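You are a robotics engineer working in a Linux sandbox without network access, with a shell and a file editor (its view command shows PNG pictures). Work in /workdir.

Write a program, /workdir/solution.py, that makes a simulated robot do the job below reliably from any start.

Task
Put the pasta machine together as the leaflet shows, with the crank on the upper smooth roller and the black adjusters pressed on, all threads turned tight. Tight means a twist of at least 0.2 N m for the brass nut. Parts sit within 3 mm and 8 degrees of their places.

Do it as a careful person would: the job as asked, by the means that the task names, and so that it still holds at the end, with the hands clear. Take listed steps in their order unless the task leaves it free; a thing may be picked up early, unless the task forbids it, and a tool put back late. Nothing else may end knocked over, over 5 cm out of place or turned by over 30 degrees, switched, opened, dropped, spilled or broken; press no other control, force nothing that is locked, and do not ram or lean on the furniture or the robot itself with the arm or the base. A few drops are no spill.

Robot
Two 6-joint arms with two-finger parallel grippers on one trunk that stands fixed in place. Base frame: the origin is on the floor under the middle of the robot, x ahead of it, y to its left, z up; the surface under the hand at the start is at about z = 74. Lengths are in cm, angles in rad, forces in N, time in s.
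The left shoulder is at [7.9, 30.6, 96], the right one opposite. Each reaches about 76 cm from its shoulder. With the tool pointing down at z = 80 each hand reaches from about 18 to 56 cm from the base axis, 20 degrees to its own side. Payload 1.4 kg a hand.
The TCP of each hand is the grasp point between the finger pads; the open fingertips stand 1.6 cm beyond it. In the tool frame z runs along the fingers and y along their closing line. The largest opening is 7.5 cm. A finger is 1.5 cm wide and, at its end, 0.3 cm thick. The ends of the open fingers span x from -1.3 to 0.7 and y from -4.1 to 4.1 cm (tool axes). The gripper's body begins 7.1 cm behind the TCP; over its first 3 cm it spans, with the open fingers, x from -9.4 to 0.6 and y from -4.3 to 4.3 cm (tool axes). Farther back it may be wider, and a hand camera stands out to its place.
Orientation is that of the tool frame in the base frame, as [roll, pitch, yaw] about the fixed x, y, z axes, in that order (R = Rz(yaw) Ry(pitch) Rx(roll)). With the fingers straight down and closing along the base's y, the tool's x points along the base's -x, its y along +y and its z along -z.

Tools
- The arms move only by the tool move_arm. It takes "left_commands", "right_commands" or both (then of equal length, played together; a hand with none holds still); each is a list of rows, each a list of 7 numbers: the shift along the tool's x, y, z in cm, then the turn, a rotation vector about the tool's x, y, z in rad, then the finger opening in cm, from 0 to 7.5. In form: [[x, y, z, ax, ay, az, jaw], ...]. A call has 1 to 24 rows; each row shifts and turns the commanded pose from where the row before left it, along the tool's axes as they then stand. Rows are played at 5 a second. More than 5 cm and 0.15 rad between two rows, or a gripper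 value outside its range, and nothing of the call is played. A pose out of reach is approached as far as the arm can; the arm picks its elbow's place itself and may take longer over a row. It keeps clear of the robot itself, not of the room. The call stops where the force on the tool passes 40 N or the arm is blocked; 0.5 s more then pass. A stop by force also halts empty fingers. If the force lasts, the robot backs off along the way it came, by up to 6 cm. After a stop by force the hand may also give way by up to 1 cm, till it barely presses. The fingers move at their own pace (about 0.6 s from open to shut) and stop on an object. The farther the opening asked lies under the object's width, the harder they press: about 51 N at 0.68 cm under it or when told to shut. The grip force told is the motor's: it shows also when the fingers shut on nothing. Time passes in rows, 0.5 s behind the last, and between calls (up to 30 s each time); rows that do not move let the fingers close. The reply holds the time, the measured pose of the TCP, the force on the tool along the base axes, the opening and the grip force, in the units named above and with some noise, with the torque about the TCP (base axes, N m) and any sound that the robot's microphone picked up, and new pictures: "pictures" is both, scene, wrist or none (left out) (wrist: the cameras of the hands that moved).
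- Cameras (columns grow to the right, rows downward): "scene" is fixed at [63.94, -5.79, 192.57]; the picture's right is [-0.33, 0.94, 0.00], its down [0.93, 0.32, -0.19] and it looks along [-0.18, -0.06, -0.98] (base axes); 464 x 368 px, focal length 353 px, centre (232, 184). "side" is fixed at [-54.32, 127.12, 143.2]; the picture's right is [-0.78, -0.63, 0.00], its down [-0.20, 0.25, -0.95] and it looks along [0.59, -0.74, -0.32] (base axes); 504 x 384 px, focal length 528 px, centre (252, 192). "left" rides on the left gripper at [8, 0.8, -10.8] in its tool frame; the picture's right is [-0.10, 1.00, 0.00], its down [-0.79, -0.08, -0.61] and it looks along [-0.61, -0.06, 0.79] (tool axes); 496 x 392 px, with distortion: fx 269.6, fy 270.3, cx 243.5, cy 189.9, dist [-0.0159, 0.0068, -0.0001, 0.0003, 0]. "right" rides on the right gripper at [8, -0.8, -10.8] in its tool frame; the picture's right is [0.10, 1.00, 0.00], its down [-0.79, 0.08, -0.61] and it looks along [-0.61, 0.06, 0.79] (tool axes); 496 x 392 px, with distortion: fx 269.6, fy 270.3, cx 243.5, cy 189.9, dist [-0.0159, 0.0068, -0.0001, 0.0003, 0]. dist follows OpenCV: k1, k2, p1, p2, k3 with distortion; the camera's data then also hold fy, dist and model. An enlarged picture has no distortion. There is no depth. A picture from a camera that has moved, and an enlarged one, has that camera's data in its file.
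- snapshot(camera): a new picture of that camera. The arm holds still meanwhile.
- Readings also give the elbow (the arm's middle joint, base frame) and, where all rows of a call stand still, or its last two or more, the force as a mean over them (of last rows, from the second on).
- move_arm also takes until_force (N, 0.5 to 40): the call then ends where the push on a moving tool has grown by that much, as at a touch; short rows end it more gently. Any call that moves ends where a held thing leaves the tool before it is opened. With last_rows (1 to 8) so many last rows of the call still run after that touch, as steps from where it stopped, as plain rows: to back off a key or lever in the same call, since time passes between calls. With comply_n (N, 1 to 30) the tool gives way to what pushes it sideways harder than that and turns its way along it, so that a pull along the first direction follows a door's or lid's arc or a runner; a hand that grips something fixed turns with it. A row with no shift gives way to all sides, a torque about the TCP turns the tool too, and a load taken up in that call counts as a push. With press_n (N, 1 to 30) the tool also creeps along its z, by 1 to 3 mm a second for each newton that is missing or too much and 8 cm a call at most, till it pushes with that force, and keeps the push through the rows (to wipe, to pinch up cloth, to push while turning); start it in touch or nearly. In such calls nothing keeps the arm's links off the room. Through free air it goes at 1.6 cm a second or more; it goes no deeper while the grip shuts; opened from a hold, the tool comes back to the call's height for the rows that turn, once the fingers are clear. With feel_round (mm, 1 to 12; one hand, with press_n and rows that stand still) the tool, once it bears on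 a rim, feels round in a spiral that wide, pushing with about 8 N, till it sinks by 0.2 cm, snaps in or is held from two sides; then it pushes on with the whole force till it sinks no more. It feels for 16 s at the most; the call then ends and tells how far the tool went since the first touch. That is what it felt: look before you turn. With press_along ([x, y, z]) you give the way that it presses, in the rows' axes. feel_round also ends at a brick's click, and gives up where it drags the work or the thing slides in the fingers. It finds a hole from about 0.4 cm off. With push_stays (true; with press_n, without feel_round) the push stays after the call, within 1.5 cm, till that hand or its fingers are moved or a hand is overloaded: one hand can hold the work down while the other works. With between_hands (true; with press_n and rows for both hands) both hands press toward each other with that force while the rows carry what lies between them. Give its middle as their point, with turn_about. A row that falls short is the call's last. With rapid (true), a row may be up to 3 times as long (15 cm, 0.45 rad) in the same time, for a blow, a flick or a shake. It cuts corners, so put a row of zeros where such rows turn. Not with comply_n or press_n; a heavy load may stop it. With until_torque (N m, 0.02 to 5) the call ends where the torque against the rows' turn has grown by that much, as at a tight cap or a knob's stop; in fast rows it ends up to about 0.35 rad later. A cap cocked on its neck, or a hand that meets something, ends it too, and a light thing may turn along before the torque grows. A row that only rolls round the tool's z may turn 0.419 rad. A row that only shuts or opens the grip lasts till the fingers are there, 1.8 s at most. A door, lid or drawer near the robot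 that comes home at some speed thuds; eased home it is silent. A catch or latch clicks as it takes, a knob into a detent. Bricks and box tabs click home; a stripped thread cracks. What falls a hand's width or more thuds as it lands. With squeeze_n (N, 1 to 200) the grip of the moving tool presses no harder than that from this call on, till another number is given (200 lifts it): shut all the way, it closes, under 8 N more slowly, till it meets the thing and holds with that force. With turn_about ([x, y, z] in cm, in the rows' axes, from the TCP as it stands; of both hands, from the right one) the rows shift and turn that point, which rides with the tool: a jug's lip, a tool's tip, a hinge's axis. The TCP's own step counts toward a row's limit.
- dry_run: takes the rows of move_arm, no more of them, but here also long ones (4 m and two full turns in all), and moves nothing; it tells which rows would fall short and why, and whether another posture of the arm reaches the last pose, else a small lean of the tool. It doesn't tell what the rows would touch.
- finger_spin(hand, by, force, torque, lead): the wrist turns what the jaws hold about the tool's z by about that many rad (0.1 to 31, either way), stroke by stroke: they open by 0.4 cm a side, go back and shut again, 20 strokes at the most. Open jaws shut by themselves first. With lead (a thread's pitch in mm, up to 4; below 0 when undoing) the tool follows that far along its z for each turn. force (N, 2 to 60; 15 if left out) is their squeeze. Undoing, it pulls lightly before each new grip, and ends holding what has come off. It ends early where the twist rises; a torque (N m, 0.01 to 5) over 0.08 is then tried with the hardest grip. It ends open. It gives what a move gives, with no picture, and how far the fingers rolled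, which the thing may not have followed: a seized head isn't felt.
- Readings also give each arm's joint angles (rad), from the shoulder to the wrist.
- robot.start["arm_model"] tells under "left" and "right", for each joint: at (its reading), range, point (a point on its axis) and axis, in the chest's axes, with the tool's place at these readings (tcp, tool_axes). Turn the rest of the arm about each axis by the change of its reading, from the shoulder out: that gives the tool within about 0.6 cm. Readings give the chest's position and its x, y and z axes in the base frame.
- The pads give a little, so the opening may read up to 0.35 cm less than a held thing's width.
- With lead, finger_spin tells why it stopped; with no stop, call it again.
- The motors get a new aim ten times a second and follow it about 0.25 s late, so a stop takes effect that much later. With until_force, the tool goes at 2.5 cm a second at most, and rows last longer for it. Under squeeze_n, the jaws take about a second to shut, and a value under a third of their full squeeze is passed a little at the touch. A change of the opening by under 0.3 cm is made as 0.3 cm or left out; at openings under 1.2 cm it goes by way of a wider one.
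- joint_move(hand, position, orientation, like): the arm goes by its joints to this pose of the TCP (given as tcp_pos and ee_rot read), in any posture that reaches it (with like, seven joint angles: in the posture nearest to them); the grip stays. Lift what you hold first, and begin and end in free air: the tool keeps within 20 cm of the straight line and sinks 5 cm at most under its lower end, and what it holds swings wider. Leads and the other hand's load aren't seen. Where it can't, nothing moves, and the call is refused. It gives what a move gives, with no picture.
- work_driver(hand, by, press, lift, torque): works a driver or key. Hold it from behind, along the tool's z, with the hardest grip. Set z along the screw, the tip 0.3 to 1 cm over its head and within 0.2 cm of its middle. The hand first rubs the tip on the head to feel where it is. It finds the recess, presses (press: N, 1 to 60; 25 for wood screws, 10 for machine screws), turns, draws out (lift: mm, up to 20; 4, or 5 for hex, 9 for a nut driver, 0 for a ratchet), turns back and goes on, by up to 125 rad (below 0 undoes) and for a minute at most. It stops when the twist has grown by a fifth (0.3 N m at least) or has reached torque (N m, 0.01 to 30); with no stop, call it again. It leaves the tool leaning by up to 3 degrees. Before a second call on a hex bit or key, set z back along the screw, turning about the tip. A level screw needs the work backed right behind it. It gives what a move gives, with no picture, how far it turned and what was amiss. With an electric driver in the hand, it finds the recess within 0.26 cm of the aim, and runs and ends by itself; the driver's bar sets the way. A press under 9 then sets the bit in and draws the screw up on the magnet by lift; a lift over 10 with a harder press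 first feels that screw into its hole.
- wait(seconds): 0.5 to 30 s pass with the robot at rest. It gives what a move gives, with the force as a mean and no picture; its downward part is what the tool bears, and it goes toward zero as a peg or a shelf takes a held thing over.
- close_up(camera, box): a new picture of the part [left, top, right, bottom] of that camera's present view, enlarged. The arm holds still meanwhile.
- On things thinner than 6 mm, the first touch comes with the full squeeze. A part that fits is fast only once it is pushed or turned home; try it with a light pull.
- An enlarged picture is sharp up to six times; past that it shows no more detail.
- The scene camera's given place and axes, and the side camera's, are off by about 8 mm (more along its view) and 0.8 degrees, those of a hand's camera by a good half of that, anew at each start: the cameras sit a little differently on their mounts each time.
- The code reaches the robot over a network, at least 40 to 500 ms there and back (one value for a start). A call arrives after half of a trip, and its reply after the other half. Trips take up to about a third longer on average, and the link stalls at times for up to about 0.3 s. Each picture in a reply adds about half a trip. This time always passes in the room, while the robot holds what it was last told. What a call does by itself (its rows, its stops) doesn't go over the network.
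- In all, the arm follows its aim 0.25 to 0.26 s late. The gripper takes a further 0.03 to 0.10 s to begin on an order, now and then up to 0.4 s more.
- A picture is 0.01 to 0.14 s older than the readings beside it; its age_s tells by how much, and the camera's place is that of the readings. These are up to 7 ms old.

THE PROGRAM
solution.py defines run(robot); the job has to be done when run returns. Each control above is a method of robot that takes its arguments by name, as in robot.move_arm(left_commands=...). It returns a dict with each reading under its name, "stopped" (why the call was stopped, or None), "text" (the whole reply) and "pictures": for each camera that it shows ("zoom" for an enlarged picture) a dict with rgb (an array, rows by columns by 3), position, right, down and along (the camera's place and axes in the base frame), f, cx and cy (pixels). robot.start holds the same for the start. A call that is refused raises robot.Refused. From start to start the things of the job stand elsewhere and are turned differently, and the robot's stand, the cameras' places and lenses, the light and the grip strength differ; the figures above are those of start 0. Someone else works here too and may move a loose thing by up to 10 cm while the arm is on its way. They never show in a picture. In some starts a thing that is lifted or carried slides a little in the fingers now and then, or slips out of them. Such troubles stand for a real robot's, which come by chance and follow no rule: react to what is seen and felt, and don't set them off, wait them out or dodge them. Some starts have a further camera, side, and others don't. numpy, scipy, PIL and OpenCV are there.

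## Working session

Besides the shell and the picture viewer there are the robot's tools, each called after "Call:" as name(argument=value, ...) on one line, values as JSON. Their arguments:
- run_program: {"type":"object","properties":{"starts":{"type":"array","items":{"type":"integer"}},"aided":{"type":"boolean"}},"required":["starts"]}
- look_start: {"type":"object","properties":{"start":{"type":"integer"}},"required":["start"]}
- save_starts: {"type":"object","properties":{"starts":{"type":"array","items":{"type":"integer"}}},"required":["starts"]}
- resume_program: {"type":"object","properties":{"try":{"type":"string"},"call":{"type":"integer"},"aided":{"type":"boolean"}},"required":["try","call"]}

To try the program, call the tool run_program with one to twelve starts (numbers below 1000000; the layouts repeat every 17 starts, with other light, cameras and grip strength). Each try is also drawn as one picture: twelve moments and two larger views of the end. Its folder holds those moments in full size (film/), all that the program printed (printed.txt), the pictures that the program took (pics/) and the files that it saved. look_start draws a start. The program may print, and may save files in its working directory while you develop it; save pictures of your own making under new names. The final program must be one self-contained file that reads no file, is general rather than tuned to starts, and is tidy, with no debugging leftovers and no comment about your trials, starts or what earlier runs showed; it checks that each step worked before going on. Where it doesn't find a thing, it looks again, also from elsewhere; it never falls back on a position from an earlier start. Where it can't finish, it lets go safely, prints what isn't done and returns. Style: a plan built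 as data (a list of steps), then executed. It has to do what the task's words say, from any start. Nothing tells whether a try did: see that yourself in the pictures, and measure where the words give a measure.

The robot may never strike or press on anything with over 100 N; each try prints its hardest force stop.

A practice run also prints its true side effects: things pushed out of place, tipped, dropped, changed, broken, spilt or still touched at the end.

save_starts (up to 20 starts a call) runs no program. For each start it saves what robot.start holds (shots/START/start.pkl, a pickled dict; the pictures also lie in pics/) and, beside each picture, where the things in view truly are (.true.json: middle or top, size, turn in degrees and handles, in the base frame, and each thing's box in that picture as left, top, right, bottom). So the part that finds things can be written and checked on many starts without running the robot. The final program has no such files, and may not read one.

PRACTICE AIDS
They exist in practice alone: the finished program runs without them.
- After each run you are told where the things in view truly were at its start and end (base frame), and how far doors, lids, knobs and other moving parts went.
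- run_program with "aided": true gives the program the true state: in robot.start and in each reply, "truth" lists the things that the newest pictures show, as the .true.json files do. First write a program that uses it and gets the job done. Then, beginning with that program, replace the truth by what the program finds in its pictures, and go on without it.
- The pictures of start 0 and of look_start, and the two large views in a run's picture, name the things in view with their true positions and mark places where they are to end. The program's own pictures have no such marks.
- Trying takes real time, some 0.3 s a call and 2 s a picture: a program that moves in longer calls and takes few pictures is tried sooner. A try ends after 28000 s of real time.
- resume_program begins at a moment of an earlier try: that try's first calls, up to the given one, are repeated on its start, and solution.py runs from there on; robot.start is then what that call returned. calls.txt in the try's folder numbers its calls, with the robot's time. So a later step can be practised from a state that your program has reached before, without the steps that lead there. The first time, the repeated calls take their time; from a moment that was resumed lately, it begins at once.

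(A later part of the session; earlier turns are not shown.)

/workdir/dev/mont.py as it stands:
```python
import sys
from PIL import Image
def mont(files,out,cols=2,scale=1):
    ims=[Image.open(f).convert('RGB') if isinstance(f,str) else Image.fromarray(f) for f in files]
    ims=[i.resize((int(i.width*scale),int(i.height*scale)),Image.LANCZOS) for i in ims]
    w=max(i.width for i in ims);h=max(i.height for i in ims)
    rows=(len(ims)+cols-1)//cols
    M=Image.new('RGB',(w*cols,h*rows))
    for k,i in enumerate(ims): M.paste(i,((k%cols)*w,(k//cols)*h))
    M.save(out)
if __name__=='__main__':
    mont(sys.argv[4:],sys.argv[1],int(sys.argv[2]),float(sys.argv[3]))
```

```bash
cd /workdir/runs/044_start68; ls ov | awk '$0>"0540" && $0<"0700"' | grep jpg | tr '\n' ' '; python3 ../../dev/mont.py /tmp/a.png 3 0.7 ov/0544_*.jpg ov/0589_*.jpg ov/0617_*.jpg; sed -n 1,331p ../../src/j_world.py
```

```text
0541_measure.jpg 0544_top_bar.jpg 0567_machine.jpg 0570_top_bar.jpg 0576_held.jpg 0579_held.jpg 0579_machine.jpg 0586_measure.jpg 0589_top_bar.jpg 0613_machine.jpg 0617_top_bar.jpg 0642_machine.jpg 0645_machine.jpg 0648_machine.jpg 0651_machine.jpg 0653_machine.jpg 0655_top_bar.jpg 0657_top_bar.jpg 0679_machine.jpg 0682_machine.jpg 0685_machine.jpg 0689_machine.jpg 0691_machine.jpg 0694_top_bar.jpg # ---------------------------------------------------------------- what is where

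class Thing:
    """A part or rack: loose on the table, in a hand, or seated at a pose in the machine's frame (proven once seen there)."""

    def __init__(self, sighting):
        self.kind, self.shape = sighting.kind, sighting.kind.shape
        self.T, self.cov, self.score = sighting.T, sighting.cov, sighting.score
        self.seat, self.proven, self.snapped, self.fell = None, False, False, False
        self.sighted_at, self.shifts = sighting.centre, 0

    @property
    def centre(self):
        return apply(self.T, self.shape.centre)


STAND = Shape().block((-20, 14.5), (-42, 42), (0, 91)).finish()


class World:
    """The robot's picture of the table, and the looks that keep it true."""

    def __init__(self, robot):
        self.robot = robot
        self.calibration = Calibration(74.0)
        self.arms = {hand: Arm(robot, hand, self.calibration) for hand in HANDS}
        self.arms["left"].partner, self.arms["right"].partner = self.arms["right"], self.arms["left"]
        self.lens = robot.start["pictures"]["scene"]
        self.things, self.fixtures, self.outline = [], [(STAND, np.eye(4))], None
        self.has_machine, self.berth = False, None
        self.filled, self.refuted, self.fallen = {}, [], set()

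    @property
    def machine(self):
        return self.calibration.machine

    @property
    def level(self):
        return self.calibration.level

    def loose(self, kind=None):
        held = [arm.held for arm in self.arms.values()]
        return [t for t in self.things if t.seat is None and t not in held and kind in (None, t.kind)]

    def built(self, but=()):
        seated = [(t.shape, self.machine @ t.seat) for t in self.things if t.seat is not None and t not in but]
        return [(BASE.shape, self.machine)] * self.has_machine + seated

    def placed(self, but=()):
        """Shapes and poses of all that stands on the table."""
        return self.built(but) + [(t.shape, t.T) for t in self.loose() if t not in but]

    def obstacles(self, but=(), more=()):
        return Solids(self.placed(but) + self.fixtures + list(more))

    def inland(self, points):
        """How far points lie inside the table's outline."""
        return np.array([cv2.pointPolygonTest(self.outline, p[:2].tolist(), True) for p in np.reshape(points, (-1, 3))])

    @property
    def sides(self):
        """The least and the greatest y for the arms: a wall may stand just beyond either end of the table."""
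        return (-56.0, 56.0) if self.outline is None else (self.outline[:, 1].min() - 3, self.outline[:, 1].max() + 3)

    def on_table(self, point):
        return self.inland(point)[0] > -2

    def ground(self, thing):
        """The height on which a part stands: the table's, or that of the base plate or a rack if it has fallen there."""
        column = [(*thing.centre[:2], self.level + rise) for rise in np.arange(0.05, 1.3, 0.1)]
        under = Solids(self.built()[:1] + [(t.shape, t.T) for t in self.loose() if not t.kind.grips])
        return self.level + 0.1 * (under.distance(np.array(column)) < 0).sum() * (thing.fell and thing.shape.radius < 3)

    def unfound(self):
        """The kinds of parts of which too few have been seen for sure."""
        is_sure = lambda t: t.score > 0.6 or t not in self.loose()
        return [kind for kind, count in KIT.items() if kind.grips and sum(t.kind is kind and is_sure(t) for t in self.things) < count]

    def reserved(self):
        """Patches of the table that stay free for the machine and for the hands at its ends."""
        patch = np.array([(x, y, 0) for x in (-16, 21) for y in (-9, 9)])
        place = apply(self.machine if self.berth is None else self.berth, patch)
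        return [np.vstack([apply(self.machine, patch), place, place + (12, 0, 0)])]

    def forget(self, thing):
        """Strikes out a thing that is not where it was believed to be."""
        self.things.remove(thing)
        self.filled = {seat: part for seat, part in self.filled.items() if part is not thing}

    # -- pictures

    def expected_view(self, arm=None):
        """A camera's present view, without taking a picture."""
        if arm is None:
            return View(self.lens, self.calibration.scene(camera_pose(self.lens)))
        return View(dict(arm.lens, dist=0), arm.camera)

    def sees_machine(self, arm, tool, held, T, opening):
        """Whether the hand's camera would make out the machine past the fingers and a held shape at T."""
        view = self.expected_view(arm)
        view.T = tool @ arm.mount
        blockers = Solids(self.built() + [(held, T), (hand_shape(opening), tool)])
        return sum(len(view.visible(shape, P, blockers, 250)) for shape, P in self.built() if shape in LANDMARKS) > 150

    def shows_machine(self, arm, tools):
        """For each tool pose, whether the hand's camera has a good part of the base, a frame or a bar in its picture."""
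        view, cameras, shares = self.expected_view(arm), tools @ arm.mount, [np.zeros(len(tools))]
        for shape, T in self.built():
            if shape in LANDMARKS:
                local = (apply(T, shape.spots) - cameras[:, None, :3, 3]) @ cameras[:, :3, :3]
                shares.append((np.abs(local[..., :2]) * view.f < local[..., 2:] * view.size / 2).all(2).mean(1))
        return np.max(shares, 0) > 0.45

    def close_up(self, arm, points, border=0.0):
        """An enlarged picture, by a hand's camera or else the scene's, that shows these points."""
        whole = self.expected_view(arm)
        points = np.reshape(points, (-1, 3))
        pixels, pad = whole.project(points), border * whole.scale(points.mean(0))
        low, high = np.clip(pixels.min(0) - pad, 0, whole.size), np.clip(pixels.max(0) + pad, 0, whole.size)
        half = whole.size / 2 * np.clip(((high - low) / whole.size).max(), 1 / 6, 1)
        middle = np.clip((low + high) / 2, half, whole.size - half)
        box = np.round(np.concatenate([middle - half, middle + half])).astype(int).tolist()
        reply = self.robot.close_up(camera=arm.hand if arm else "scene", box=box)
        if arm and arm.hand + "_tcp_pos" in reply:
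            arm.note(reply)
        return View(reply["pictures"]["zoom"], self.expected_view(arm).T)

    def arm_mask(self, view, poses):
        mask = np.zeros(view.size[::-1], np.uint8)
        for arm, T in poses:
            centres, radii = arm.balls(T, arm.width)
            for centre, radius in zip(centres[0], radii):
                if (centre - view.T[:3, 3]) @ view.T[:3, 2] > 3:
                    cv2.circle(mask, view.project(centre).astype(int).tolist(), int((radius + 1.2) * view.scale(centre)), 1, -1)
        return mask > 0

    def work_area(self, view, far=82):
        mask = np.zeros(view.size[::-1], np.uint8)
        corners = [(x, y, self.level) for x, y in ((16, -62), (far, -62), (far, 62), (16, 62))]
        return cv2.fillConvexPoly(mask, view.project(corners).astype(np.int32), 1) > 0

    def overview(self):
        """The work area from the scene camera, put together from enlarged tiles."""
        whole = self.robot.snapshot(camera="scene")["pictures"]["scene"]
        view = self.expected_view()
        tile = (view.size * min(1.0, view.scale(np.array([50, 0, self.level])) / 11)).astype(int)
        y, x = np.nonzero(self.work_area(view))
        cover = lambda v, n, limit: np.linspace(v.min(), max(v.min(), v.max() - n), math.ceil((np.ptp(v) + 1) / (n - 2))).clip(0, limit - n).astype(int)
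        tiles = [self.robot.close_up(camera="scene", box=[int(v) for v in (left, top, left + tile[0], top + tile[1])])["pictures"]["zoom"]
                 for top in cover(y, tile[1], view.size[1]) for left in cover(x[(y >= top) & (y < top + tile[1])], tile[0], view.size[0])]
        return add_paints(View(stitch(whole, tiles), view.T), self.level)

    def table_top(self, view):
        """Marks the pixels of the table that neither the arms nor the leaflet cover; notes the table's outline and the leaflet."""
        scale = view.scale(np.array([50, 0, self.level])) / 4
        small = lambda image: cv2.resize(image.astype(np.uint8), None, fx=0.25, fy=0.25, interpolation=cv2.INTER_AREA)
        disc = lambda cm: cv2.getStructuringElement(cv2.MORPH_ELLIPSE, (2 * round(cm * scale / 2) + 1,) * 2)
        hull = lambda mask: cv2.convexHull(np.argwhere(mask)[:, ::-1] * 4 + 2)
        filled = lambda corners: cv2.fillConvexPoly(np.zeros(view.size[::-1], np.uint8), corners, 1)
        arms = self.arm_mask(view, [(arm, arm.tool) for arm in self.arms.values()])
        labels, _ = ndimage.label(cv2.erode(small(view.paints[TABLE]), disc(1)) > 200)
        sizes = np.bincount(labels.ravel())[1:]
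        corners = hull(np.isin(labels, 1 + np.flatnonzero(sizes > 0.01 * sizes.max())))
        top, around = (cv2.dilate(filled(corners), np.ones((int(cm * 8 * scale),) * 2)) > 0 for cm in (0.4, 1.75))
        paper = cv2.morphologyEx(small(view.paints[STEEL] * (around & ~arms)), cv2.MORPH_OPEN, disc(0.5)) > 128
        paper = ndimage.binary_fill_holes(cv2.morphologyEx(paper.astype(np.uint8), cv2.MORPH_CLOSE, disc(1)))
        labels, count = ndimage.label(cv2.morphologyEx(paper.astype(np.uint8), cv2.MORPH_OPEN, disc(5)))
        beyond = ~small(self.work_area(view, 78)).astype(bool) | (ndimage.binary_erosion(np.ones_like(paper), iterations=3) == 0)
        sheet = np.isin(labels, [k for k in range(1, count + 1) if beyond[labels == k].any()])
        if self.outline is None:
            self.outline = view.on_level(corners[:, 0], self.level)[:, :2].astype(np.float32)
        if sheet.any():
            top &= cv2.dilate(filled(hull(sheet)), np.ones((int(4 * scale),) * 2)) == 0
            self.fixtures[1:] = [leaflet_at(view.on_level(hull(sheet)[:, 0], self.level))]
        return top & ~arms & self.work_area(view)

    def survey(self):
        """Looks over the whole table for the machine and for all loose things."""
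        view = self.overview()
        record_view(view)
        allowed = self.table_top(view)
        if not (self.has_machine and self.sight_machine(None, view)):
            self.find_machine(view, allowed)
        known, others = self.loose(), self.built()
        self.things = [t for t in self.things if t not in known]
        others += [(arm.held.shape, arm.tool @ arm.grasp) for arm in self.arms.values() if arm.held]
        erase(view, others)
        for kind, count in KIT.items():
            count -= sum(t.kind is kind for t in self.things)
            things = self.look_for(view, kind, count, others, allowed) if count else []
            for thing in [t for t in known if t.kind is kind]:
                anew = next((t for t in things if np.linalg.norm(t.centre - thing.centre) < 2), None)
                if anew is None:
                    thing.score = min(thing.score, 0.45 if view.marks(allowed, thing.centre) else 0.61)
                    things.append(thing)
                elif thing.score > 0.6 and not thing.fell:
                    anew.fell = False
                    if kind.rest_of(anew.T) is not kind.rest_of(thing.T) and np.linalg.norm(anew.centre - thing.centre) < 0.8:
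                        things[things.index(anew)] = thing
            things = sorted(things, key=lambda t: -t.score)[:count]
            trace("survey", kind.name, [(t.centre.round(1).tolist(), round(heading(t.T) / DEG), round(t.score, 2)) for t in things])
            self.things += things
            others += [(t.shape, t.T) for t in things]
            erase(view, [(t.shape, t.T) for t in things if t.score > 0.6])

    def look_for(self, view, kind, count, others, allowed):
        """Things of a kind in a picture: first as they usually lie, then in every way that they can."""
        found = []
        for every_rest in (False, True)[:len(kind.rests)]:
            if sum(s.score > 0.6 for s in found) < count or kind in self.fallen:
                more = search(view, kind, self.level, others, count + 1, allowed, self.on_table, every_rest)
                more = [s for s in more if s.score > 0.6 or kind in self.fallen or not (every_rest and kind.rest_of(s.T).fee)]
                found = sorted(found + more, key=lambda s: -s.score)
        things = []
        for sighting in found:
            near = lambda centre: np.linalg.norm(sighting.centre - centre) < 1.5
            if not any(near(t.centre) for t in things) and (sighting.score > 0.7 or not any(near(c) for k, c in self.refuted if k is kind)):
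                things.append(Thing(sighting))
                things[-1].cov = sighting.cov + kind.rest_of(sighting.T).spread(sighting.T, 0.35, 1.0)
                things[-1].fell = kind in self.fallen
        return things

    def find_machine(self, view, allowed):
        found = search(view, BASE, self.level, [], 1, allowed, self.on_table)
        if not found:
            raise Trouble("the machine's base is not in sight")
        self.calibration.machine = pose((*found[0].T[:2, 3], self.level), rot(EZ * heading(found[0].T)))
        self.calibration.loosen(3, 6)
        self.has_machine = True
        self.sight_machine(None, view)

    def riders(self, arm, camera):
        """The hand and what it holds, as bodies that ride with its camera."""
        bodies = [Body(hand_shape(arm.width), inv(arm.mount), camera, matched=False)]
        return bodies + ([Body(arm.held.shape, arm.hold, camera, matched=False)] if arm.held else [])

    def fit_machine(self, arm, view, calibration):
        """Fits the machine into a picture and corrects a calibration by it; gives the support, or 0 if it is not seen well."""
        view.T = self.expected_view(arm).T
        rows = calibration.hand_rows(arm.hand, arm.kin, arm.q, arm.torque, view.T) if arm else calibration.scene_rows(view.T)
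        camera = Unknown(view.T, calibration.expect(rows))
        doubtful = [t for t in self.things if t.seat is not None and not t.proven]
        marks = [Body(shape, T, matched=shape in LANDMARKS) for shape, T in self.built(doubtful)]
        hiding = [Body(t.shape, t.T, matched=False) for t in self.loose() if t.shape.radius > 6]
        hiding += [Body(t.shape, self.machine @ t.seat, matched=False) for t in doubtful]
        hiding += self.riders(arm, camera) if arm else [Body(s, T, matched=False) for hand in self.arms.values() for s, T in hand.solids()]
        support, seen = align(view, camera, marks, hiding)
        strain = camera.strain
        trace("sight", arm and arm.hand, "support %.2f seen %d strain %.1f" % (support, seen, strain), camera.offset[:3], camera.offset[3:] / DEG)
        record("sight", arm and (arm.hand, arm.read, arm.torque), inv(self.machine) @ camera.T, camera.cov, support)
        snap("machine", view, marks + hiding)
        calibration.absorb(rows, camera)
        return support * (seen > 80 and support > (0.48 if strain < 12 else 0.6) and strain < 80), seen

    def sight_machine(self, arm, view):
        """Corrects the calibration by a picture of the machine, more freely if that fits far better; tells whether it was seen."""
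        if arm:
            self.calibration.move_on(arm.hand, arm.q)
        better = copy.deepcopy(self.calibration)
        support, seen = self.fit_machine(arm, view, better)
        if support < 0.76:
            freer = copy.deepcopy(self.calibration)
            if arm:
                freer.unsettle(arm.hand)
            else:
                freer.loosen(2.5, 7)
            other, _ = self.fit_machine(arm, view, freer)
            if other > support + 0.04 + 12 / max(seen, 1) * bool(support):
                better, support = freer, other
        if support:
            before = self.expected_view().T
            self.calibration.adopt(better)
            for thing in self.loose() if arm else ():
                thing.T = self.expected_view().T @ inv(before) @ thing.T
        view.T = self.expected_view(arm).T
        return bool(support)

    def sight_thing(self, arm, thing):
        """Fits a loose thing afresh into a hand's picture; tells whether it is still about where it was."""
        kind, shape = thing.kind, thing.shape
        level = self.ground(thing)
        thing.T = moved(thing.T, EZ * max(0.0, level - apply(thing.T, shape.corners)[:, 2].min()) * (level > self.level))
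        view = add_paints(self.close_up(arm, apply(thing.T, shape.corners), 3.0), self.level, white=0.1)
        others = self.placed([thing]) + [(hand_shape(arm.width), arm.tool)]
        cov = thing.cov + spread((0.35, 0.35, 0.2), (0.4, 0.4, 3.0))
        sunk = lambda s: max(0.0, level - 0.3 - apply(s.T, shape.corners)[:, 2].min())
        rating = lambda s: s.score * (0.6 + 0.4 * s.paint) - 0.2 * sunk(s)
        best, rivals = judge(view, kind, thing.T, cov, others, True), []
        if kind.rest_of(thing.T).turns > 4:
            rivals.append(judge(view, kind, reversed_pose(best.T, best.centre), cov, others, True))
        if best.score < kind.sure or thing.fell:
            for rest in enumerate(kind.rests):
                rivals += [judge(view, kind, T, rest[1].spread(T, 1.0, 6.0) + spread(0.2, 0.4), others, True)
                           for _, _, T in sweep(view, kind, [rest], thing.centre, level, 2.5)[:2 + (len(kind.rests) == 1)]]
        trace("rivals", [(round(rating(s), 2), round(s.paint, 2), round(sunk(s), 2), kind.rests.index(kind.rest_of(s.T))) for s in [best] + rivals])
        rival = max(rivals, key=rating, default=best)
        best = rival if rating(rival) > rating(best) + (0.02 if thing.fell else 0.1) else best
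        if sunk(best):
            ray = best.centre - view.T[:3, 3]
            best = judge(view, kind, moved(best.T, ray / ray[2] * (sunk(best) + 0.3)), spread((0.4, 0.4, 0.08), (0.4, 0.4, 3.0)), others, True)
        trace("thing", kind.name, "score %.2f" % best.score, best.centre - thing.centre, "turn %.1f" % (gap(kind.twin_nearest(best.T, thing.T), thing.T)[1] / DEG), best.centre)
        snap(kind.name, view, [Body(shape, best.T)] + [Body(s, T, matched=False) for s, T in others])
        if best.score < kind.sure - 0.15 * (thing.score > 0.6 or np.linalg.norm(best.centre - thing.centre) < 1.5):
            return False
        thing.T, thing.cov, thing.score = best.T, best.cov, max(thing.score, best.score)
        return True

    def sight_held(self, arm, view, poses, cov, pivot):
        """Fits the held thing into its hand's picture, starting from likely poses; gives the best fit."""
        shape = arm.held.shape
        part = view.crop(apply(poses[0], shape.centre), 1.6 * shape.radius + 1.5, 45.0)
        others = [(hand_shape(arm.width), arm.tool)] + self.built()
        best = max((locate(part, shape, T, cov, pivot, others) for T in poses), key=lambda body: body.support)
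        trace("held", arm.held.kind.name, "support %.2f seen %d" % (best.support, best.seen), arm.tool[:3, :3].T @ best.where.offset[:3], arm.tool[:3, :3].T @ best.where.offset[3:] / DEG, "width", arm.width)
        snap("held", part, [best] + [Body(s, T, matched=False) for s, T in others])
        return best


LANDMARKS = (BASE.shape, FRAME.shape, BAR.shape)


def leaflet_at(outline):
    """The leaflet as a board that leans back from the near edge of its outline on the table's plane."""
    sides = [(a, b) for a, b in zip(outline, np.roll(outline, -1, 0)) if abs(b[1] - a[1]) > 2 * abs(b[0] - a[0])]
    weigh = lambda side: abs(side[1][1] - side[0][1]) * (max(side[0][0], side[1][0]) < outline[:, 0].min() + 10)
    a, b = sorted(max(sides, key=weigh), key=lambda p: p[1]) if sides else (outline[0], outline[0] + EY)
    T = pose(a, rot(EZ * math.atan2(a[0] - b[0], b[1] - a[1])))
    local = apply(inv(T), outline)
    near = local[local[:, 0] < 2.5]
    board = Shape().block((0, 6), (near[:, 1].min() - 1, near[:, 1].max() + 1), (-3, 32)).finish()
    return board, T @ shift(local[:, 0].min() - 0.3) @ turn(EY, 20 * DEG)
```

View /tmp/a.png

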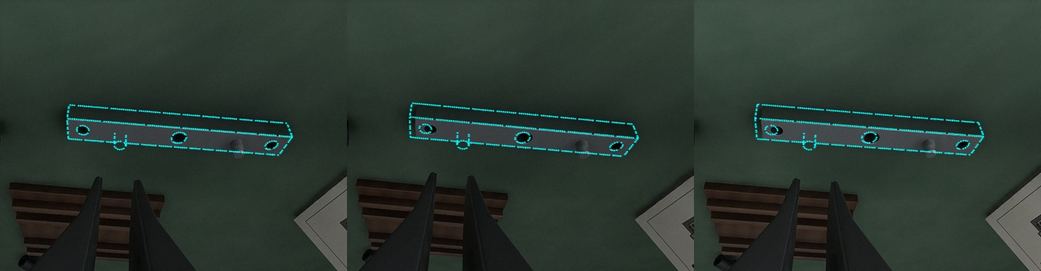

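```bash
cd /workdir/runs; awk '/STEP fit the side frame at the crank end/{f=1} f' 044_start67/log.txt | grep -v survey | cut -c1-200 | head -24; echo; grep -E "LOST|left the tool" 039_*/log.txt 04[0-4]_*/log.txt | cut -c1-170; cat ../src/m_seat.py
```

```text
c119 p46 t239 STEP fit the side frame at the crank end
c121 p47 t248 rivals [(np.float64(0.79), np.float64(0.81), 0.0, 0)]
c121 p47 t248 thing side frame score 0.86 [0.66 0.18 0.05] turn 1.4 [ 69.85 -23.6   79.59]
c121 p47 t248 pick right side frame off 0.66 1.4 room 1.53 margin 0.63
c126 p48 t256 held side frame support 0.94 seen 132 [-0.01  0.07  0.04] [ 0.5   0.48 -0.19] width 1.37
c128 p48 t262 TEXT ['stopped in row 15 (right hand): the held thing left the tool; the commanded pose is now the measured one'] None
c128 p48 t262 stopped right stopped in row 15 (right hand): the held thing left the tool; the commanded pose is now the measured one
c129 p48 t264 LOST side frame [45.01 -8.23 95.56]
c133 p49 t268 measure side frame support 0.23 seen 3 [-0.    0.    0.62] [ 0. -0.  0.]
c136 p50 t273 sight right support 0.79 seen 545 strain 3.8 [0.01 0.09 0.02] [0.13 0.01 0.13]
c137 p51 t273 measure side frame support 0.22 seen 505 [0.01 0.   0.38] [-0.27  0.3   0.21]
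c139 p52 t278 sight right support 0.72 seen 459 strain 2.7 [ 0.03  0.09 -0.02] [ 0.12 -0.06  0.09]
c139 p52 t278 sight right support 0.82 seen 463 strain 1.2 [ 0.16  0.36 -0.07] [-0.14  0.11  0.18]
c140 p53 t278 measure side frame support 0.25 seen 477 [-0.01 -0.01  0.36] [ 0.63 -0.33 -0.19]
c140 p53 t278 TROUBLE the side frame at the crank end is not in its place 
c155 p64 t291 sight None support 0.90 seen 866 strain 7.8 [-0.04 -0.26  0.  ] [-0.02  0.02 -0.14]
c155 p64 t291 STEP fit the side frame at the crank end
c158 p65 t311 rivals [(np.float64(0.81), np.float64(0.78), 0.0, 0)]
c158 p65 t311 thing side frame score 0.89 [-0.29  0.4  -0.08] turn 1.3 [ 68.78 -16.37  79.45]
c158 p65 t311 pick right side frame off 0.46 1.3 room 2.80 margin 0.59
c163 p66 t320 held side frame support 0.79 seen 126 [ 0.07 -0.03  0.12] [-0.2  -0.91 -0.65] width 1.41
c165 p67 t324 sight right support 0.00 seen 0 strain 0.0 [0. 0. 0.] [0. 0. 0.]
c165 p67 t324 sight right support 0.00 seen 0 strain 0.0 [0. 0. 0.] [0. 0. 0.]
c166 p68 t324 sight None support 0.91 seen 791 strain 0.6 [ 0.   -0.01  0.  ] [-0.01  0.01 -0.  ]

039_start42/log.txt:c179 p71 t296 TEXT ['stopped in row 4 (left hand): the held thing left the tool; the commanded pose is now the measured one'] None
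039_start42/log.txt:c179 p71 t296 stopped left stopped in row 4 (left hand): the held thing left the tool; the commanded pose is now the measured one
039_start42/log.txt:c303 p119 t499 TEXT ['stopped in row 8 (left hand): the held thing left the tool; the commanded pose is now the measured one'] None
039_start42/log.txt:c303 p119 t499 stopped left stopped in row 8 (left hand): the held thing left the tool; the commanded pose is now the measured one
039_start42/log.txt:c622 p206 t1021 TEXT ['stopped in row 7 (left hand): the held thing left the tool; the commanded pose is now the measured one'] None
039_start42/log.txt:c622 p206 t1021 stopped left stopped in row 7 (left hand): the held thing left the tool; the commanded pose is now the measured one
039_start47/log.txt:c130 p48 t244 TEXT ['stopped in row 7 (left hand): the held thing left the tool; the commanded pose is now the measured one'] None
039_start47/log.txt:c130 p48 t244 stopped left stopped in row 7 (left hand): the held thing left the tool; the commanded pose is now the measured one
039_start48/log.txt:c122 p48 t272 TEXT ['stopped in row 19 (left hand): the held thing left the tool; the commanded pose is now the measured one'] None
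039_start48/log.txt:c122 p48 t272 stopped left stopped in row 19 (left hand): the held thing left the tool; the commanded pose is now the measured one
039_start48/log.txt:c179 p71 t385 TEXT ['heard: thud', 'stopped in row 16 (left hand): the held thing left the tool; the commanded pose is now the measured one'] 'thud'
039_start48/log.txt:c179 p71 t385 stopped left stopped in row 16 (left hand): the held thing left the tool; the commanded pose is now the measured one
039_start51/log.txt:c778 p197 t1594 TEXT ['heard: thud', 'stopped in row 15 (left hand): the held thing left the tool; the commanded pose is now the measured one'] 'thud'
039_start51/log.txt:c778 p197 t1594 stopped left stopped in row 15 (left hand): the held thing left the tool; the commanded pose is now the measured one
041_start52/log.txt:c140 p62 t267 TEXT ['heard: thud, thud', 'stopped in row 7 (right hand): the held thing left the tool; the commanded pose is now the measured one'] 't
041_start52/log.txt:c140 p62 t267 stopped right stopped in row 7 (right hand): the held thing left the tool; the commanded pose is now the measured one
041_start52/log.txt:c141 p62 t268 LOST adjuster [37.31 -7.46 88.61]
041_start53/log.txt:c782 p174 t1449 TEXT ['stopped in row 8 (right hand): the held thing left the tool; the commanded pose is now the measured one'] None
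041_start53/log.txt:c782 p174 t1449 stopped right stopped in row 8 (right hand): the held thing left the tool; the commanded pose is now the measured one
041_start53/log.txt:c783 p174 t1451 LOST crank [28.55 -2.71 77.84]
041_start55/log.txt:c164 p63 t311 TEXT ['stopped in row 8 (left hand): the held thing left the tool; the commanded pose is now the measured one'] None
041_start55/log.txt:c164 p63 t311 stopped left stopped in row 8 (left hand): the held thing left the tool; the commanded pose is now the measured one
041_start55/log.txt:c165 p63 t313 LOST side frame [50.23 13.5  83.35]
043_start60/log.txt:c203 p61 t444 TEXT ['stopped in row 4 (right hand): the held thing left the tool; the commanded pose is now the measured one'] None
043_start60/log.txt:c203 p61 t444 stopped right stopped in row 4 (right hand): the held thing left the tool; the commanded pose is now the measured one
043_start60/log.txt:c204 p61 t446 LOST side frame [ 59.15 -19.25  90.17]
043_start60/log.txt:c483 p128 t1015 TEXT ['heard: thud, thud, thud', 'stopped in row 10 (left hand): the held thing left the tool; the commanded pose is now the measured 
043_start60/log.txt:c483 p128 t1015 stopped left stopped in row 10 (left hand): the held thing left the tool; the commanded pose is now the measured one
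043_start60/log.txt:c484 p128 t1016 LOST slide block [36.96  7.41 90.86]
043_start61/log.txt:c277 p98 t512 TEXT ['heard: thud', 'stopped in row 7 (left hand): the held thing left the tool; the commanded pose is now the measured one'] 'thud'
043_start61/log.txt:c277 p98 t512 stopped left stopped in row 7 (left hand): the held thing left the tool; the commanded pose is now the measured one
043_start61/log.txt:c278 p98 t513 LOST ribbed roller [47.35 38.65 95.81]
043_start61/log.txt:c860 p233 t1651 TEXT ['stopped in row 2 (left hand): the held thing left the tool; the commanded pose is now the measured one'] None
043_start61/log.txt:c860 p233 t1651 stopped left stopped in row 2 (left hand): the held thing left the tool; the commanded pose is now the measured one
044_start67/log.txt:c128 p48 t262 TEXT ['stopped in row 15 (right hand): the held thing left the tool; the commanded pose is now the measured one'] None
044_start67/log.txt:c128 p48 t262 stopped right stopped in row 15 (right hand): the held thing left the tool; the commanded pose is now the measured one
044_start67/log.txt:c129 p48 t264 LOST side frame [45.01 -8.23 95.56]
# ---------------------------------------------------------------- seating a part in the machine

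class Seat:
    """Where a part belongs in the machine's frame, and the straight way in.

    gates are the heights over the seat at which the part can catch (at the first also by ledge lower), rest is the
    height to which it sinks by itself, shy is an offset that keeps it off its neighbours till the last gate,
    push lists the forces that send it home, and rolls are the turns about the way in with which it is put on.
    A watched seat takes only such grips as let the hand's camera see the machine."""

    def __init__(self, name, kind, T, gates, out=EZ, ledge=0.0, rest=0.0, shy=(0, 0, 0), most_lean=math.pi, push=(), rolls=(0.0,), watched=True):
        self.name, self.kind, self.T, self.gates, self.out, self.ledge, self.watched = name, kind, T, gates, out, ledge, watched
        self.rest, self.shy, self.most_lean, self.push = rest, np.array(shy, float), most_lean, push
        self.entries = [T @ turn(out, roll) for roll in rolls]

    def stations(self, world, thing, holder=None):
        way = world.machine[:3, :3] @ self.out * (self.gates[0] + HOVER)
        most_lean = self.most_lean + 8 * DEG * bool(holder)
        return [Station(world, thing, world.machine @ T, way, True, self.watched, most_lean, holder) for T in self.entries]


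HOVER = 1.2
PROBES = [math.sqrt(max(0, k - 2)) * np.array([math.cos(2.4 * k), math.sin(2.4 * k)]) for k in range(32)]


def fetch(world, seat):
    """Gets a part for this seat into a hand that can seat it, regripping on the table if need be."""
    for arm in world.arms.values():
        if arm.held:
            look_at_held(world, arm)
            T = handiest(seat.stations(world, arm.held, arm), world.obstacles()) if arm.held.kind is seat.kind else None
            if T is not None:
                return use(world, arm), T
            put_away(world, arm)
    if not any(t.score > 0.6 for t in world.loose(seat.kind)):
        look_over_table(world)
    for _ in range(10):
        things, options = sorted(world.loose(seat.kind), key=lambda t: t.score < 0.6), []
        if not things:
            raise Trouble(f"no {seat.kind.name} is in sight")
        for thing in things:
            chain = plan_move(world, thing, seat.stations(world, thing))
            if chain:
                options.append((len(chain), len(options), thing, chain))
                if len(chain) == 1:
                    break
        if not options:
            make_room(world, things)
            continue
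        _, _, thing, chain = min(options)
        start, column, station = chain[0]
        arm, T, grip = start.choice(column)
        if pick(world, use(world, arm), thing, T, grip):
            if station.final:
                return arm, station.choice(column)[1]
            put_down(world, arm, station.choice(column)[1])
    raise Trouble(f"no grip works for the {seat.kind.name}")


class Seating:
    """A held part on its way into a seat."""

    def __init__(self, world, arm, seat, T):
        self.world, self.arm, self.seat, self.thing = world, arm, seat, arm.held
        wanted = inv(world.machine) @ T
        self.T = min((seat.kind.twin_nearest(entry, wanted) for entry in seat.entries), key=lambda entry: gap(entry, wanted)[1])
        self.hold, self.width = arm.hold, arm.width
        self.across = np.array([axis for axis in np.eye(3) if not axis @ seat.out])
        self.target, self.bias = np.zeros(3), np.zeros(3)

    def tool(self, height, aside=(0, 0, 0), twist=0.0):
        """The tool's pose with the part at this height over its seat."""
        T = nudge(self.T, np.concatenate([height * self.seat.out + aside, twist * self.seat.out]))
        return self.world.machine @ T @ inv(self.arm.grasp)

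    @property
    def place(self):
        """The offset of the part's tip from its seat, in the machine's axes."""
        return (inv(self.world.machine) @ self.arm.tool @ self.arm.grasp)[:3, 3] - self.T[:3, 3]

    @property
    def height(self):
        return self.place @ self.seat.out

    @property
    def aside(self):
        return self.place - self.height * self.seat.out

    @property
    def tilt(self):
        return rotvec(inv(self.world.machine) @ self.arm.tool @ self.arm.grasp @ inv(self.T))

    def picture(self):
        """A picture of the part and its seat, already used to place the machine."""
        world, arm = self.world, self.arm
        around = apply(world.machine, self.T[:3, 3] + np.array([(x, y, z) for x in (-4, 4) for y in (-6, 6) for z in (-3, 2)]))
        view = world.close_up(arm, np.vstack([apply(arm.tool @ arm.grasp, arm.held.shape.corners), around]), 1.0)
        if not world.sight_machine(arm, view):
            if not (world.shows_machine(arm, arm.tool[None])[0] and look_at_machine(world, arm)):
                confirm_machine(world, None)
            view.T = arm.camera
        return view

    def fit_part(self, view, offset, along, sideways):
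        """Fits the part near this offset from its seat, with given doubts along its way in and across it."""
        world, arm = self.world, self.arm
        T = arm.tool @ arm.grasp
        T = pose(apply(world.machine, self.T[:3, 3] + offset), T[:3, :3])
        cov = spread(np.where(self.seat.out, along, sideways), 1.5, world.machine)
        return world.sight_held(arm, view, [T], cov, T[:3, 3])

    def look_in_touch(self, gate):
        """A part that rests on a gate is at a known height; seen from above, that tells its distance from the camera."""
        view, ray = self.picture(), self.sight
        slope = ray @ self.seat.out
        body = self.fit_part(view, self.place, 0.15, 0.15)
        if abs(slope) > 0.3:
            resting = self.fit_part(view, self.place + ray * (gate - self.height) / slope, 0.05 + 0.01 * self.seat.kind.shape.radius, 0.2)
            body = resting if resting.support > body.support - 0.05 else body
        if body.support > 0.45:
            self.arm.hold = inv(view.T) @ body.T
        trace("  in touch", self.place, self.tilt / DEG)

    def move(self, heights, aside, twist=0.0, step=0.6, **options):
        path, start = [], self.arm.tool
        for height in np.atleast_1d(heights):
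            path += self.arm.line(self.tool(height, aside, twist), step, start)
            start = self.tool(height, aside, twist)
        done = self.arm.follow(path, **{"free": False, **options})
        check_hold(self.world, self.arm)
        trace("  move", np.array(heights), aside, "%.1f" % (twist / DEG), "->", self.place, self.tilt / DEG, self.arm.reply[self.arm.hand + "_wrist_force"])
        return done

    def approach(self):
        travel(self.world, self.arm, self.tool(self.seat.gates[0] + HOVER, self.seat.shy), rest=2)
        check_hold(self.world, self.arm)
        look_at_held(self.world, self.arm, freedom=0.5, view=self.picture())
        tools = np.array([self.tool(self.seat.rest), self.tool(self.seat.gates[0])])
        room = clearance(self.world, self.arm, tools, self.arm.width, self.world.obstacles())
        trace("approach room", room, self.arm.kin.margin(tools), self.place, self.tilt / DEG)
        if room.min() < -0.25 or self.arm.kin.margin(tools).min() < -0.01:
            raise Trouble(f"{self.seat.name} has shifted too far in the fingers")
        if np.linalg.norm(self.aside - self.seat.shy) > 0.6 or np.linalg.norm(self.tilt) > 5 * DEG:
            self.move(self.seat.gates[0] + HOVER, self.seat.shy, free=True, rest=2)
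            look_at_held(self.world, self.arm, freedom=0.5, view=self.picture())
        self.hold, self.arm.heard = self.arm.hold, ""

    @property
    def is_beside(self):
        return np.linalg.norm(self.aside) > 0.8

    def foot(self, gate):
        """The lowest height at which the part can catch on a gate."""
        return gate - self.seat.ledge * (gate == self.seat.gates[0])

    def is_past(self, gate):
        floor = max(g for g in (*self.seat.gates, self.seat.rest) if g < gate)
        return self.height < self.foot(gate) - min(0.55 * (gate - floor), 0.7) and not self.is_beside

    @property
    def sight(self):
        """The camera's line of sight to the part, in the machine's axes."""
        return unit(self.T[:3, 3] + self.place - apply(inv(self.world.machine), self.arm.camera[:3, 3]))

    def probe(self, count):
        """A place on a spiral round the believed one, drawn out along the camera's line of sight."""
        sight, spot = self.across @ self.sight, PROBES[count] * (0.075 if self.seat.kind.shape.radius > 3 else 0.06)
        return (spot + 0.6 * sight * (spot @ sight)) @ self.across

    def feel_gate(self, gate):
        """Sets the part down off the middle of a gate, so that its height is known well enough to tell a shallow drop."""
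        wanted = 0.65 * unit(np.cross(self.seat.out, self.sight))
        for _ in range(3):
            self.move(gate + 0.9, wanted - self.bias, free=True, rest=2)
            self.move([gate + 0.3, gate - 1.0], wanted - self.bias, step=0.45)
            self.bias += 0.65 * (self.aside - wanted)
            if np.linalg.norm(self.aside - wanted) < 0.3:
                self.look_in_touch(gate)
                break
        self.move(gate + 1.0, self.aside)
        self.move(gate + 1.0, -self.bias, free=True)

    def tap(self, gate, count):
        """Sets the part down lightly on a gate, each time at another place round the believed one."""
        first = gate == self.seat.gates[0]
        on_rod = not first and self.seat.kind in (FRAME, BAR)
        twist = PROBES[count][0] / 90 if on_rod else PROBES[-count][1] / 300 * (count > 4 and self.seat.ledge > 0)
        if count and first:
            self.bias = np.clip(self.bias + 0.65 * (self.aside - self.target), -1.0, 1.0)
        self.target = self.probe(count)
        aside, depth = self.target - self.bias * first, 1.4 + 0.12 * min(count, 12) * on_rod
        if self.is_beside:
            self.move(self.seat.gates[0] + 1.0, self.aside)
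        if count:
            self.move(max(gate + (1.0 if first else 0.75), self.height + 0.5), aside, twist, free=first)
        self.sink_to(gate + 0.7, self.seat.shy)
        if first or not self.is_beside:
            self.move([gate + 0.3, self.foot(gate) - depth][int(self.height < gate + 0.3):], aside, twist, 0.45)

    def sink_to(self, height, aside):
        """Lowers the part along its guides; where it sticks, it is eased back and pushed from another side."""
        stalls = 0
        while self.height > height + 0.6 and not self.is_beside:
            before = self.height
            if stalls == 6:
                raise Trouble(f"{self.seat.name} jams")
            if stalls:
                self.move([before + 0.5, before - 2.5][stalls == 1:], self.aside / 2 + 2 * self.probe(stalls + 1), step=0.5)
            else:
                self.move(max(height, before - 3.5), aside, step=0.9)
            stalls = stalls + 1 if self.height > before - 0.25 else 0

    def insert(self):
        """Takes the part home, or else back out."""
        try:
            self.feed()
        except Trouble:
            if self.arm.held:
                self.withdraw()
            raise

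    def feed(self):
        taps = dict.fromkeys(self.seat.gates, 0)
        if self.seat.gates[0] - self.seat.rest < 0.8:
            self.feel_gate(self.seat.gates[0])
        while not self.is_past(self.seat.gates[-1]):
            gate = next(gate for gate in taps if not self.is_past(gate))
            if taps[gate] == len(PROBES):
                raise Trouble(f"{self.seat.name} does not go in")
            self.tap(gate, taps[gate])
            if not self.is_past(gate) and (taps[gate] < 3 or taps[gate] % 3 == 0):
                nearest = min((gate, self.foot(gate)), key=lambda height: abs(height - self.height))
                self.look_in_touch(nearest if abs(nearest - self.height) < 0.45 else self.height)
            taps[gate] += 1
        self.sink_to(self.seat.rest + 0.3, self.aside / 2)
        self.arm.load = 0.0
        self.move(self.seat.rest - 1.2, self.aside / 2, step=0.45)
        point, way = self.arm.grasp[:3, 3], -self.world.machine[:3, :3] @ self.seat.out
        self.thing.snapped = press(self.arm, self.tool(self.height - 0.2, self.aside / 2), way, point, self.seat.push)

    def withdraw(self):
        self.arm.relax()
        self.arm.load = self.seat.kind.weight
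        self.move(max(self.height, self.seat.gates[0] + 2 * HOVER), self.aside, step=0.9)

    def release(self):
        self.thing.seat = self.seat.kind.twin_nearest(self.seat.T, self.T)
        self.world.filled[self.seat] = self.thing
        if self.thing not in self.world.things:
            self.world.things.append(self.thing)
        let_go(self.world, self.arm, self.width + RELEASE + 0.1)

    def take_again(self, height):
        """Grips the part anew where it has caught on its way in."""
        world, arm, thing = self.world, self.arm, self.thing
        arm.hold, thing.seat = self.hold, moved(thing.seat, height * self.seat.out)
        travel(world, arm, self.tool(height) @ shift(z=-STAND_OFF), self.width + RELEASE + 0.1, rest=2)
        confirm_machine(world, arm)
        arm.reach(self.tool(height), 0.2, tries=2)
        close_fingers(arm, self.width)
        arm.held, thing.seat = world.filled.pop(self.seat), None
        check_hold(world, arm)
        look_at_held(world, arm, freedom=0.5, view=self.picture())


def measure(world, arm, thing, out=EZ, heights=(0.0,)):
    """How far a hand's camera shows a part out of its seat, and how well the picture bears that out."""
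    poses = [world.machine @ moved(thing.seat, height * out) for height in heights]
    view = world.close_up(arm, apply(poses[0], thing.shape.corners), 4.0)
    rows = world.calibration.hand_rows(arm.hand, arm.kin, arm.q, arm.torque, view.T)
    camera = Unknown(view.T, world.calibration.expect(rows) + spread(0.1, 0.2))
    others = [Body(shape, P) for shape, P in world.built([thing])] + world.riders(arm, camera)
    fit([(view, camera)], others + [Body(thing.shape, poses[0], matched=False)], (16, 12, 8, 5, 3, 2))
    cov = spread(np.where(out, 0.3, 0.04), np.where(out * (thing.kind is CRANK), 5.0, 1.0), world.machine)
    body = None
    for T in poses:
        if body is None or body.support < 0.7:
            other = locate(view, thing.shape, T, cov, T[:3, 3], [(b.shape, b.T) for b in others])
            body = other if body is None or other.support > body.support + 0.05 else body
    offset = (inv(world.machine) @ body.T - thing.seat)[:3, 3]
    trace("measure", thing.kind.name, "support %.2f seen %d" % (body.support, body.seen), offset, world.machine[:3, :3].T @ body.where.offset[3:] / DEG)
    snap("measure", view, others + [body])
    return offset @ out, body.support


def height_in(world, arm, seat, heights, first_look=0):
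    """How far the part stands out of its seat, seen from here or else from other sides."""
    thing = world.filled[seat]
    for looks in range(first_look, first_look + 3):
        if looks:
            look_from_elsewhere(world, arm, apply(world.machine @ thing.seat, thing.shape.centre))
            confirm_machine(world, arm)
        height, support = measure(world, arm, thing, seat.out, heights)
        if support > 0.5:
            thing.proven = height < seat.rest + 0.25
            return height
    world.forget(thing)
    raise Trouble(f"{seat.name} is not in its place")


def install(world, seat):
    """Fetches a part, puts it into its seat and looks whether it is home."""
    heights = (seat.rest, *seat.gates[-2:])
    is_home = lambda height: height < seat.rest + 0.25 or seat.kind in (NUT, ADJUSTER, CRANK)
    if seat in world.filled:
        if not is_home(height_in(world, use(world, nearest_arm(world, seat)), seat, heights, first_look=1)):
            raise Trouble(f"{seat.name} is stuck on its way in")
        return
    arm, T = fetch(world, seat)
    seating = Seating(world, arm, seat, T)
    for attempt in range(3):
        try:
            if not attempt:
                seating.approach()
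            seating.insert()
        except Slipped:
            print(f"{seat.name} has left the fingers")
            if np.linalg.norm(seating.aside) > 3:
                raise
        seating.release()
        height = height_in(world, arm, seat, heights)
        if is_home(height):
            return
        seating.take_again(height)
    seating.withdraw()
    raise Trouble(f"{seat.name} does not go home")


def nearest_arm(world, seat):
    return min(world.arms.values(), key=lambda arm: np.linalg.norm(arm.tool[:3, 3] - apply(world.machine, seat.T[:3, 3])))


ENDS = (("guard", -ROD), ("crank", ROD))
SEATS = ([Seat(f"the side frame at the {end} end", FRAME, shift(x, 0, 1.2), (12.0, 0.62), watched=False) for end, x in ENDS[::-1]]
         + [Seat(f"the {tier} {kind.name}", kind, shift(0, y, z), (11.95 - z,), ledge=0.55)
            for tier, z in (("lower", 5.5), ("upper", 8.1)) for kind, y in ((SMOOTH, 3.5), (RIBBED, -3.5))]
         + [Seat(f"the {side} slide block at the {end} end", BLOCK, shift(x, y, 8.7), (2.1, 1.1))
            for side, y in (("rear", 3.5), ("front", -3.5)) for end, x in ENDS]
         + [Seat(f"the top bar at the {end} end", BAR, shift(x, 0, 10.8), (2.4, 0.6)) for end, x in ENDS]
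         + [Seat(f"the brass nut at the {end} end", NUT, shift(x, 0, 11.95), (1.25,), rest=0.67, most_lean=2 * DEG) for end, x in ENDS]
         + [Seat("the gear guard", GUARD, shift(-11.3, 0, 1.2), (10.8, 0.62), shy=(-0.3, 0, 0))]
         + [Seat(f"the adjuster at the {end} end", ADJUSTER, shift(x, 3.5, 12.0), (1.0,), most_lean=2 * DEG, push=(5, 10, 15, 20, 24))
            for end, x in ENDS]
         + [Seat("the crank", CRANK, shift(9.1, 3.5, 8.1), (2.1,), out=EX, push=(4,), rolls=(QUARTER, -QUARTER))])
```

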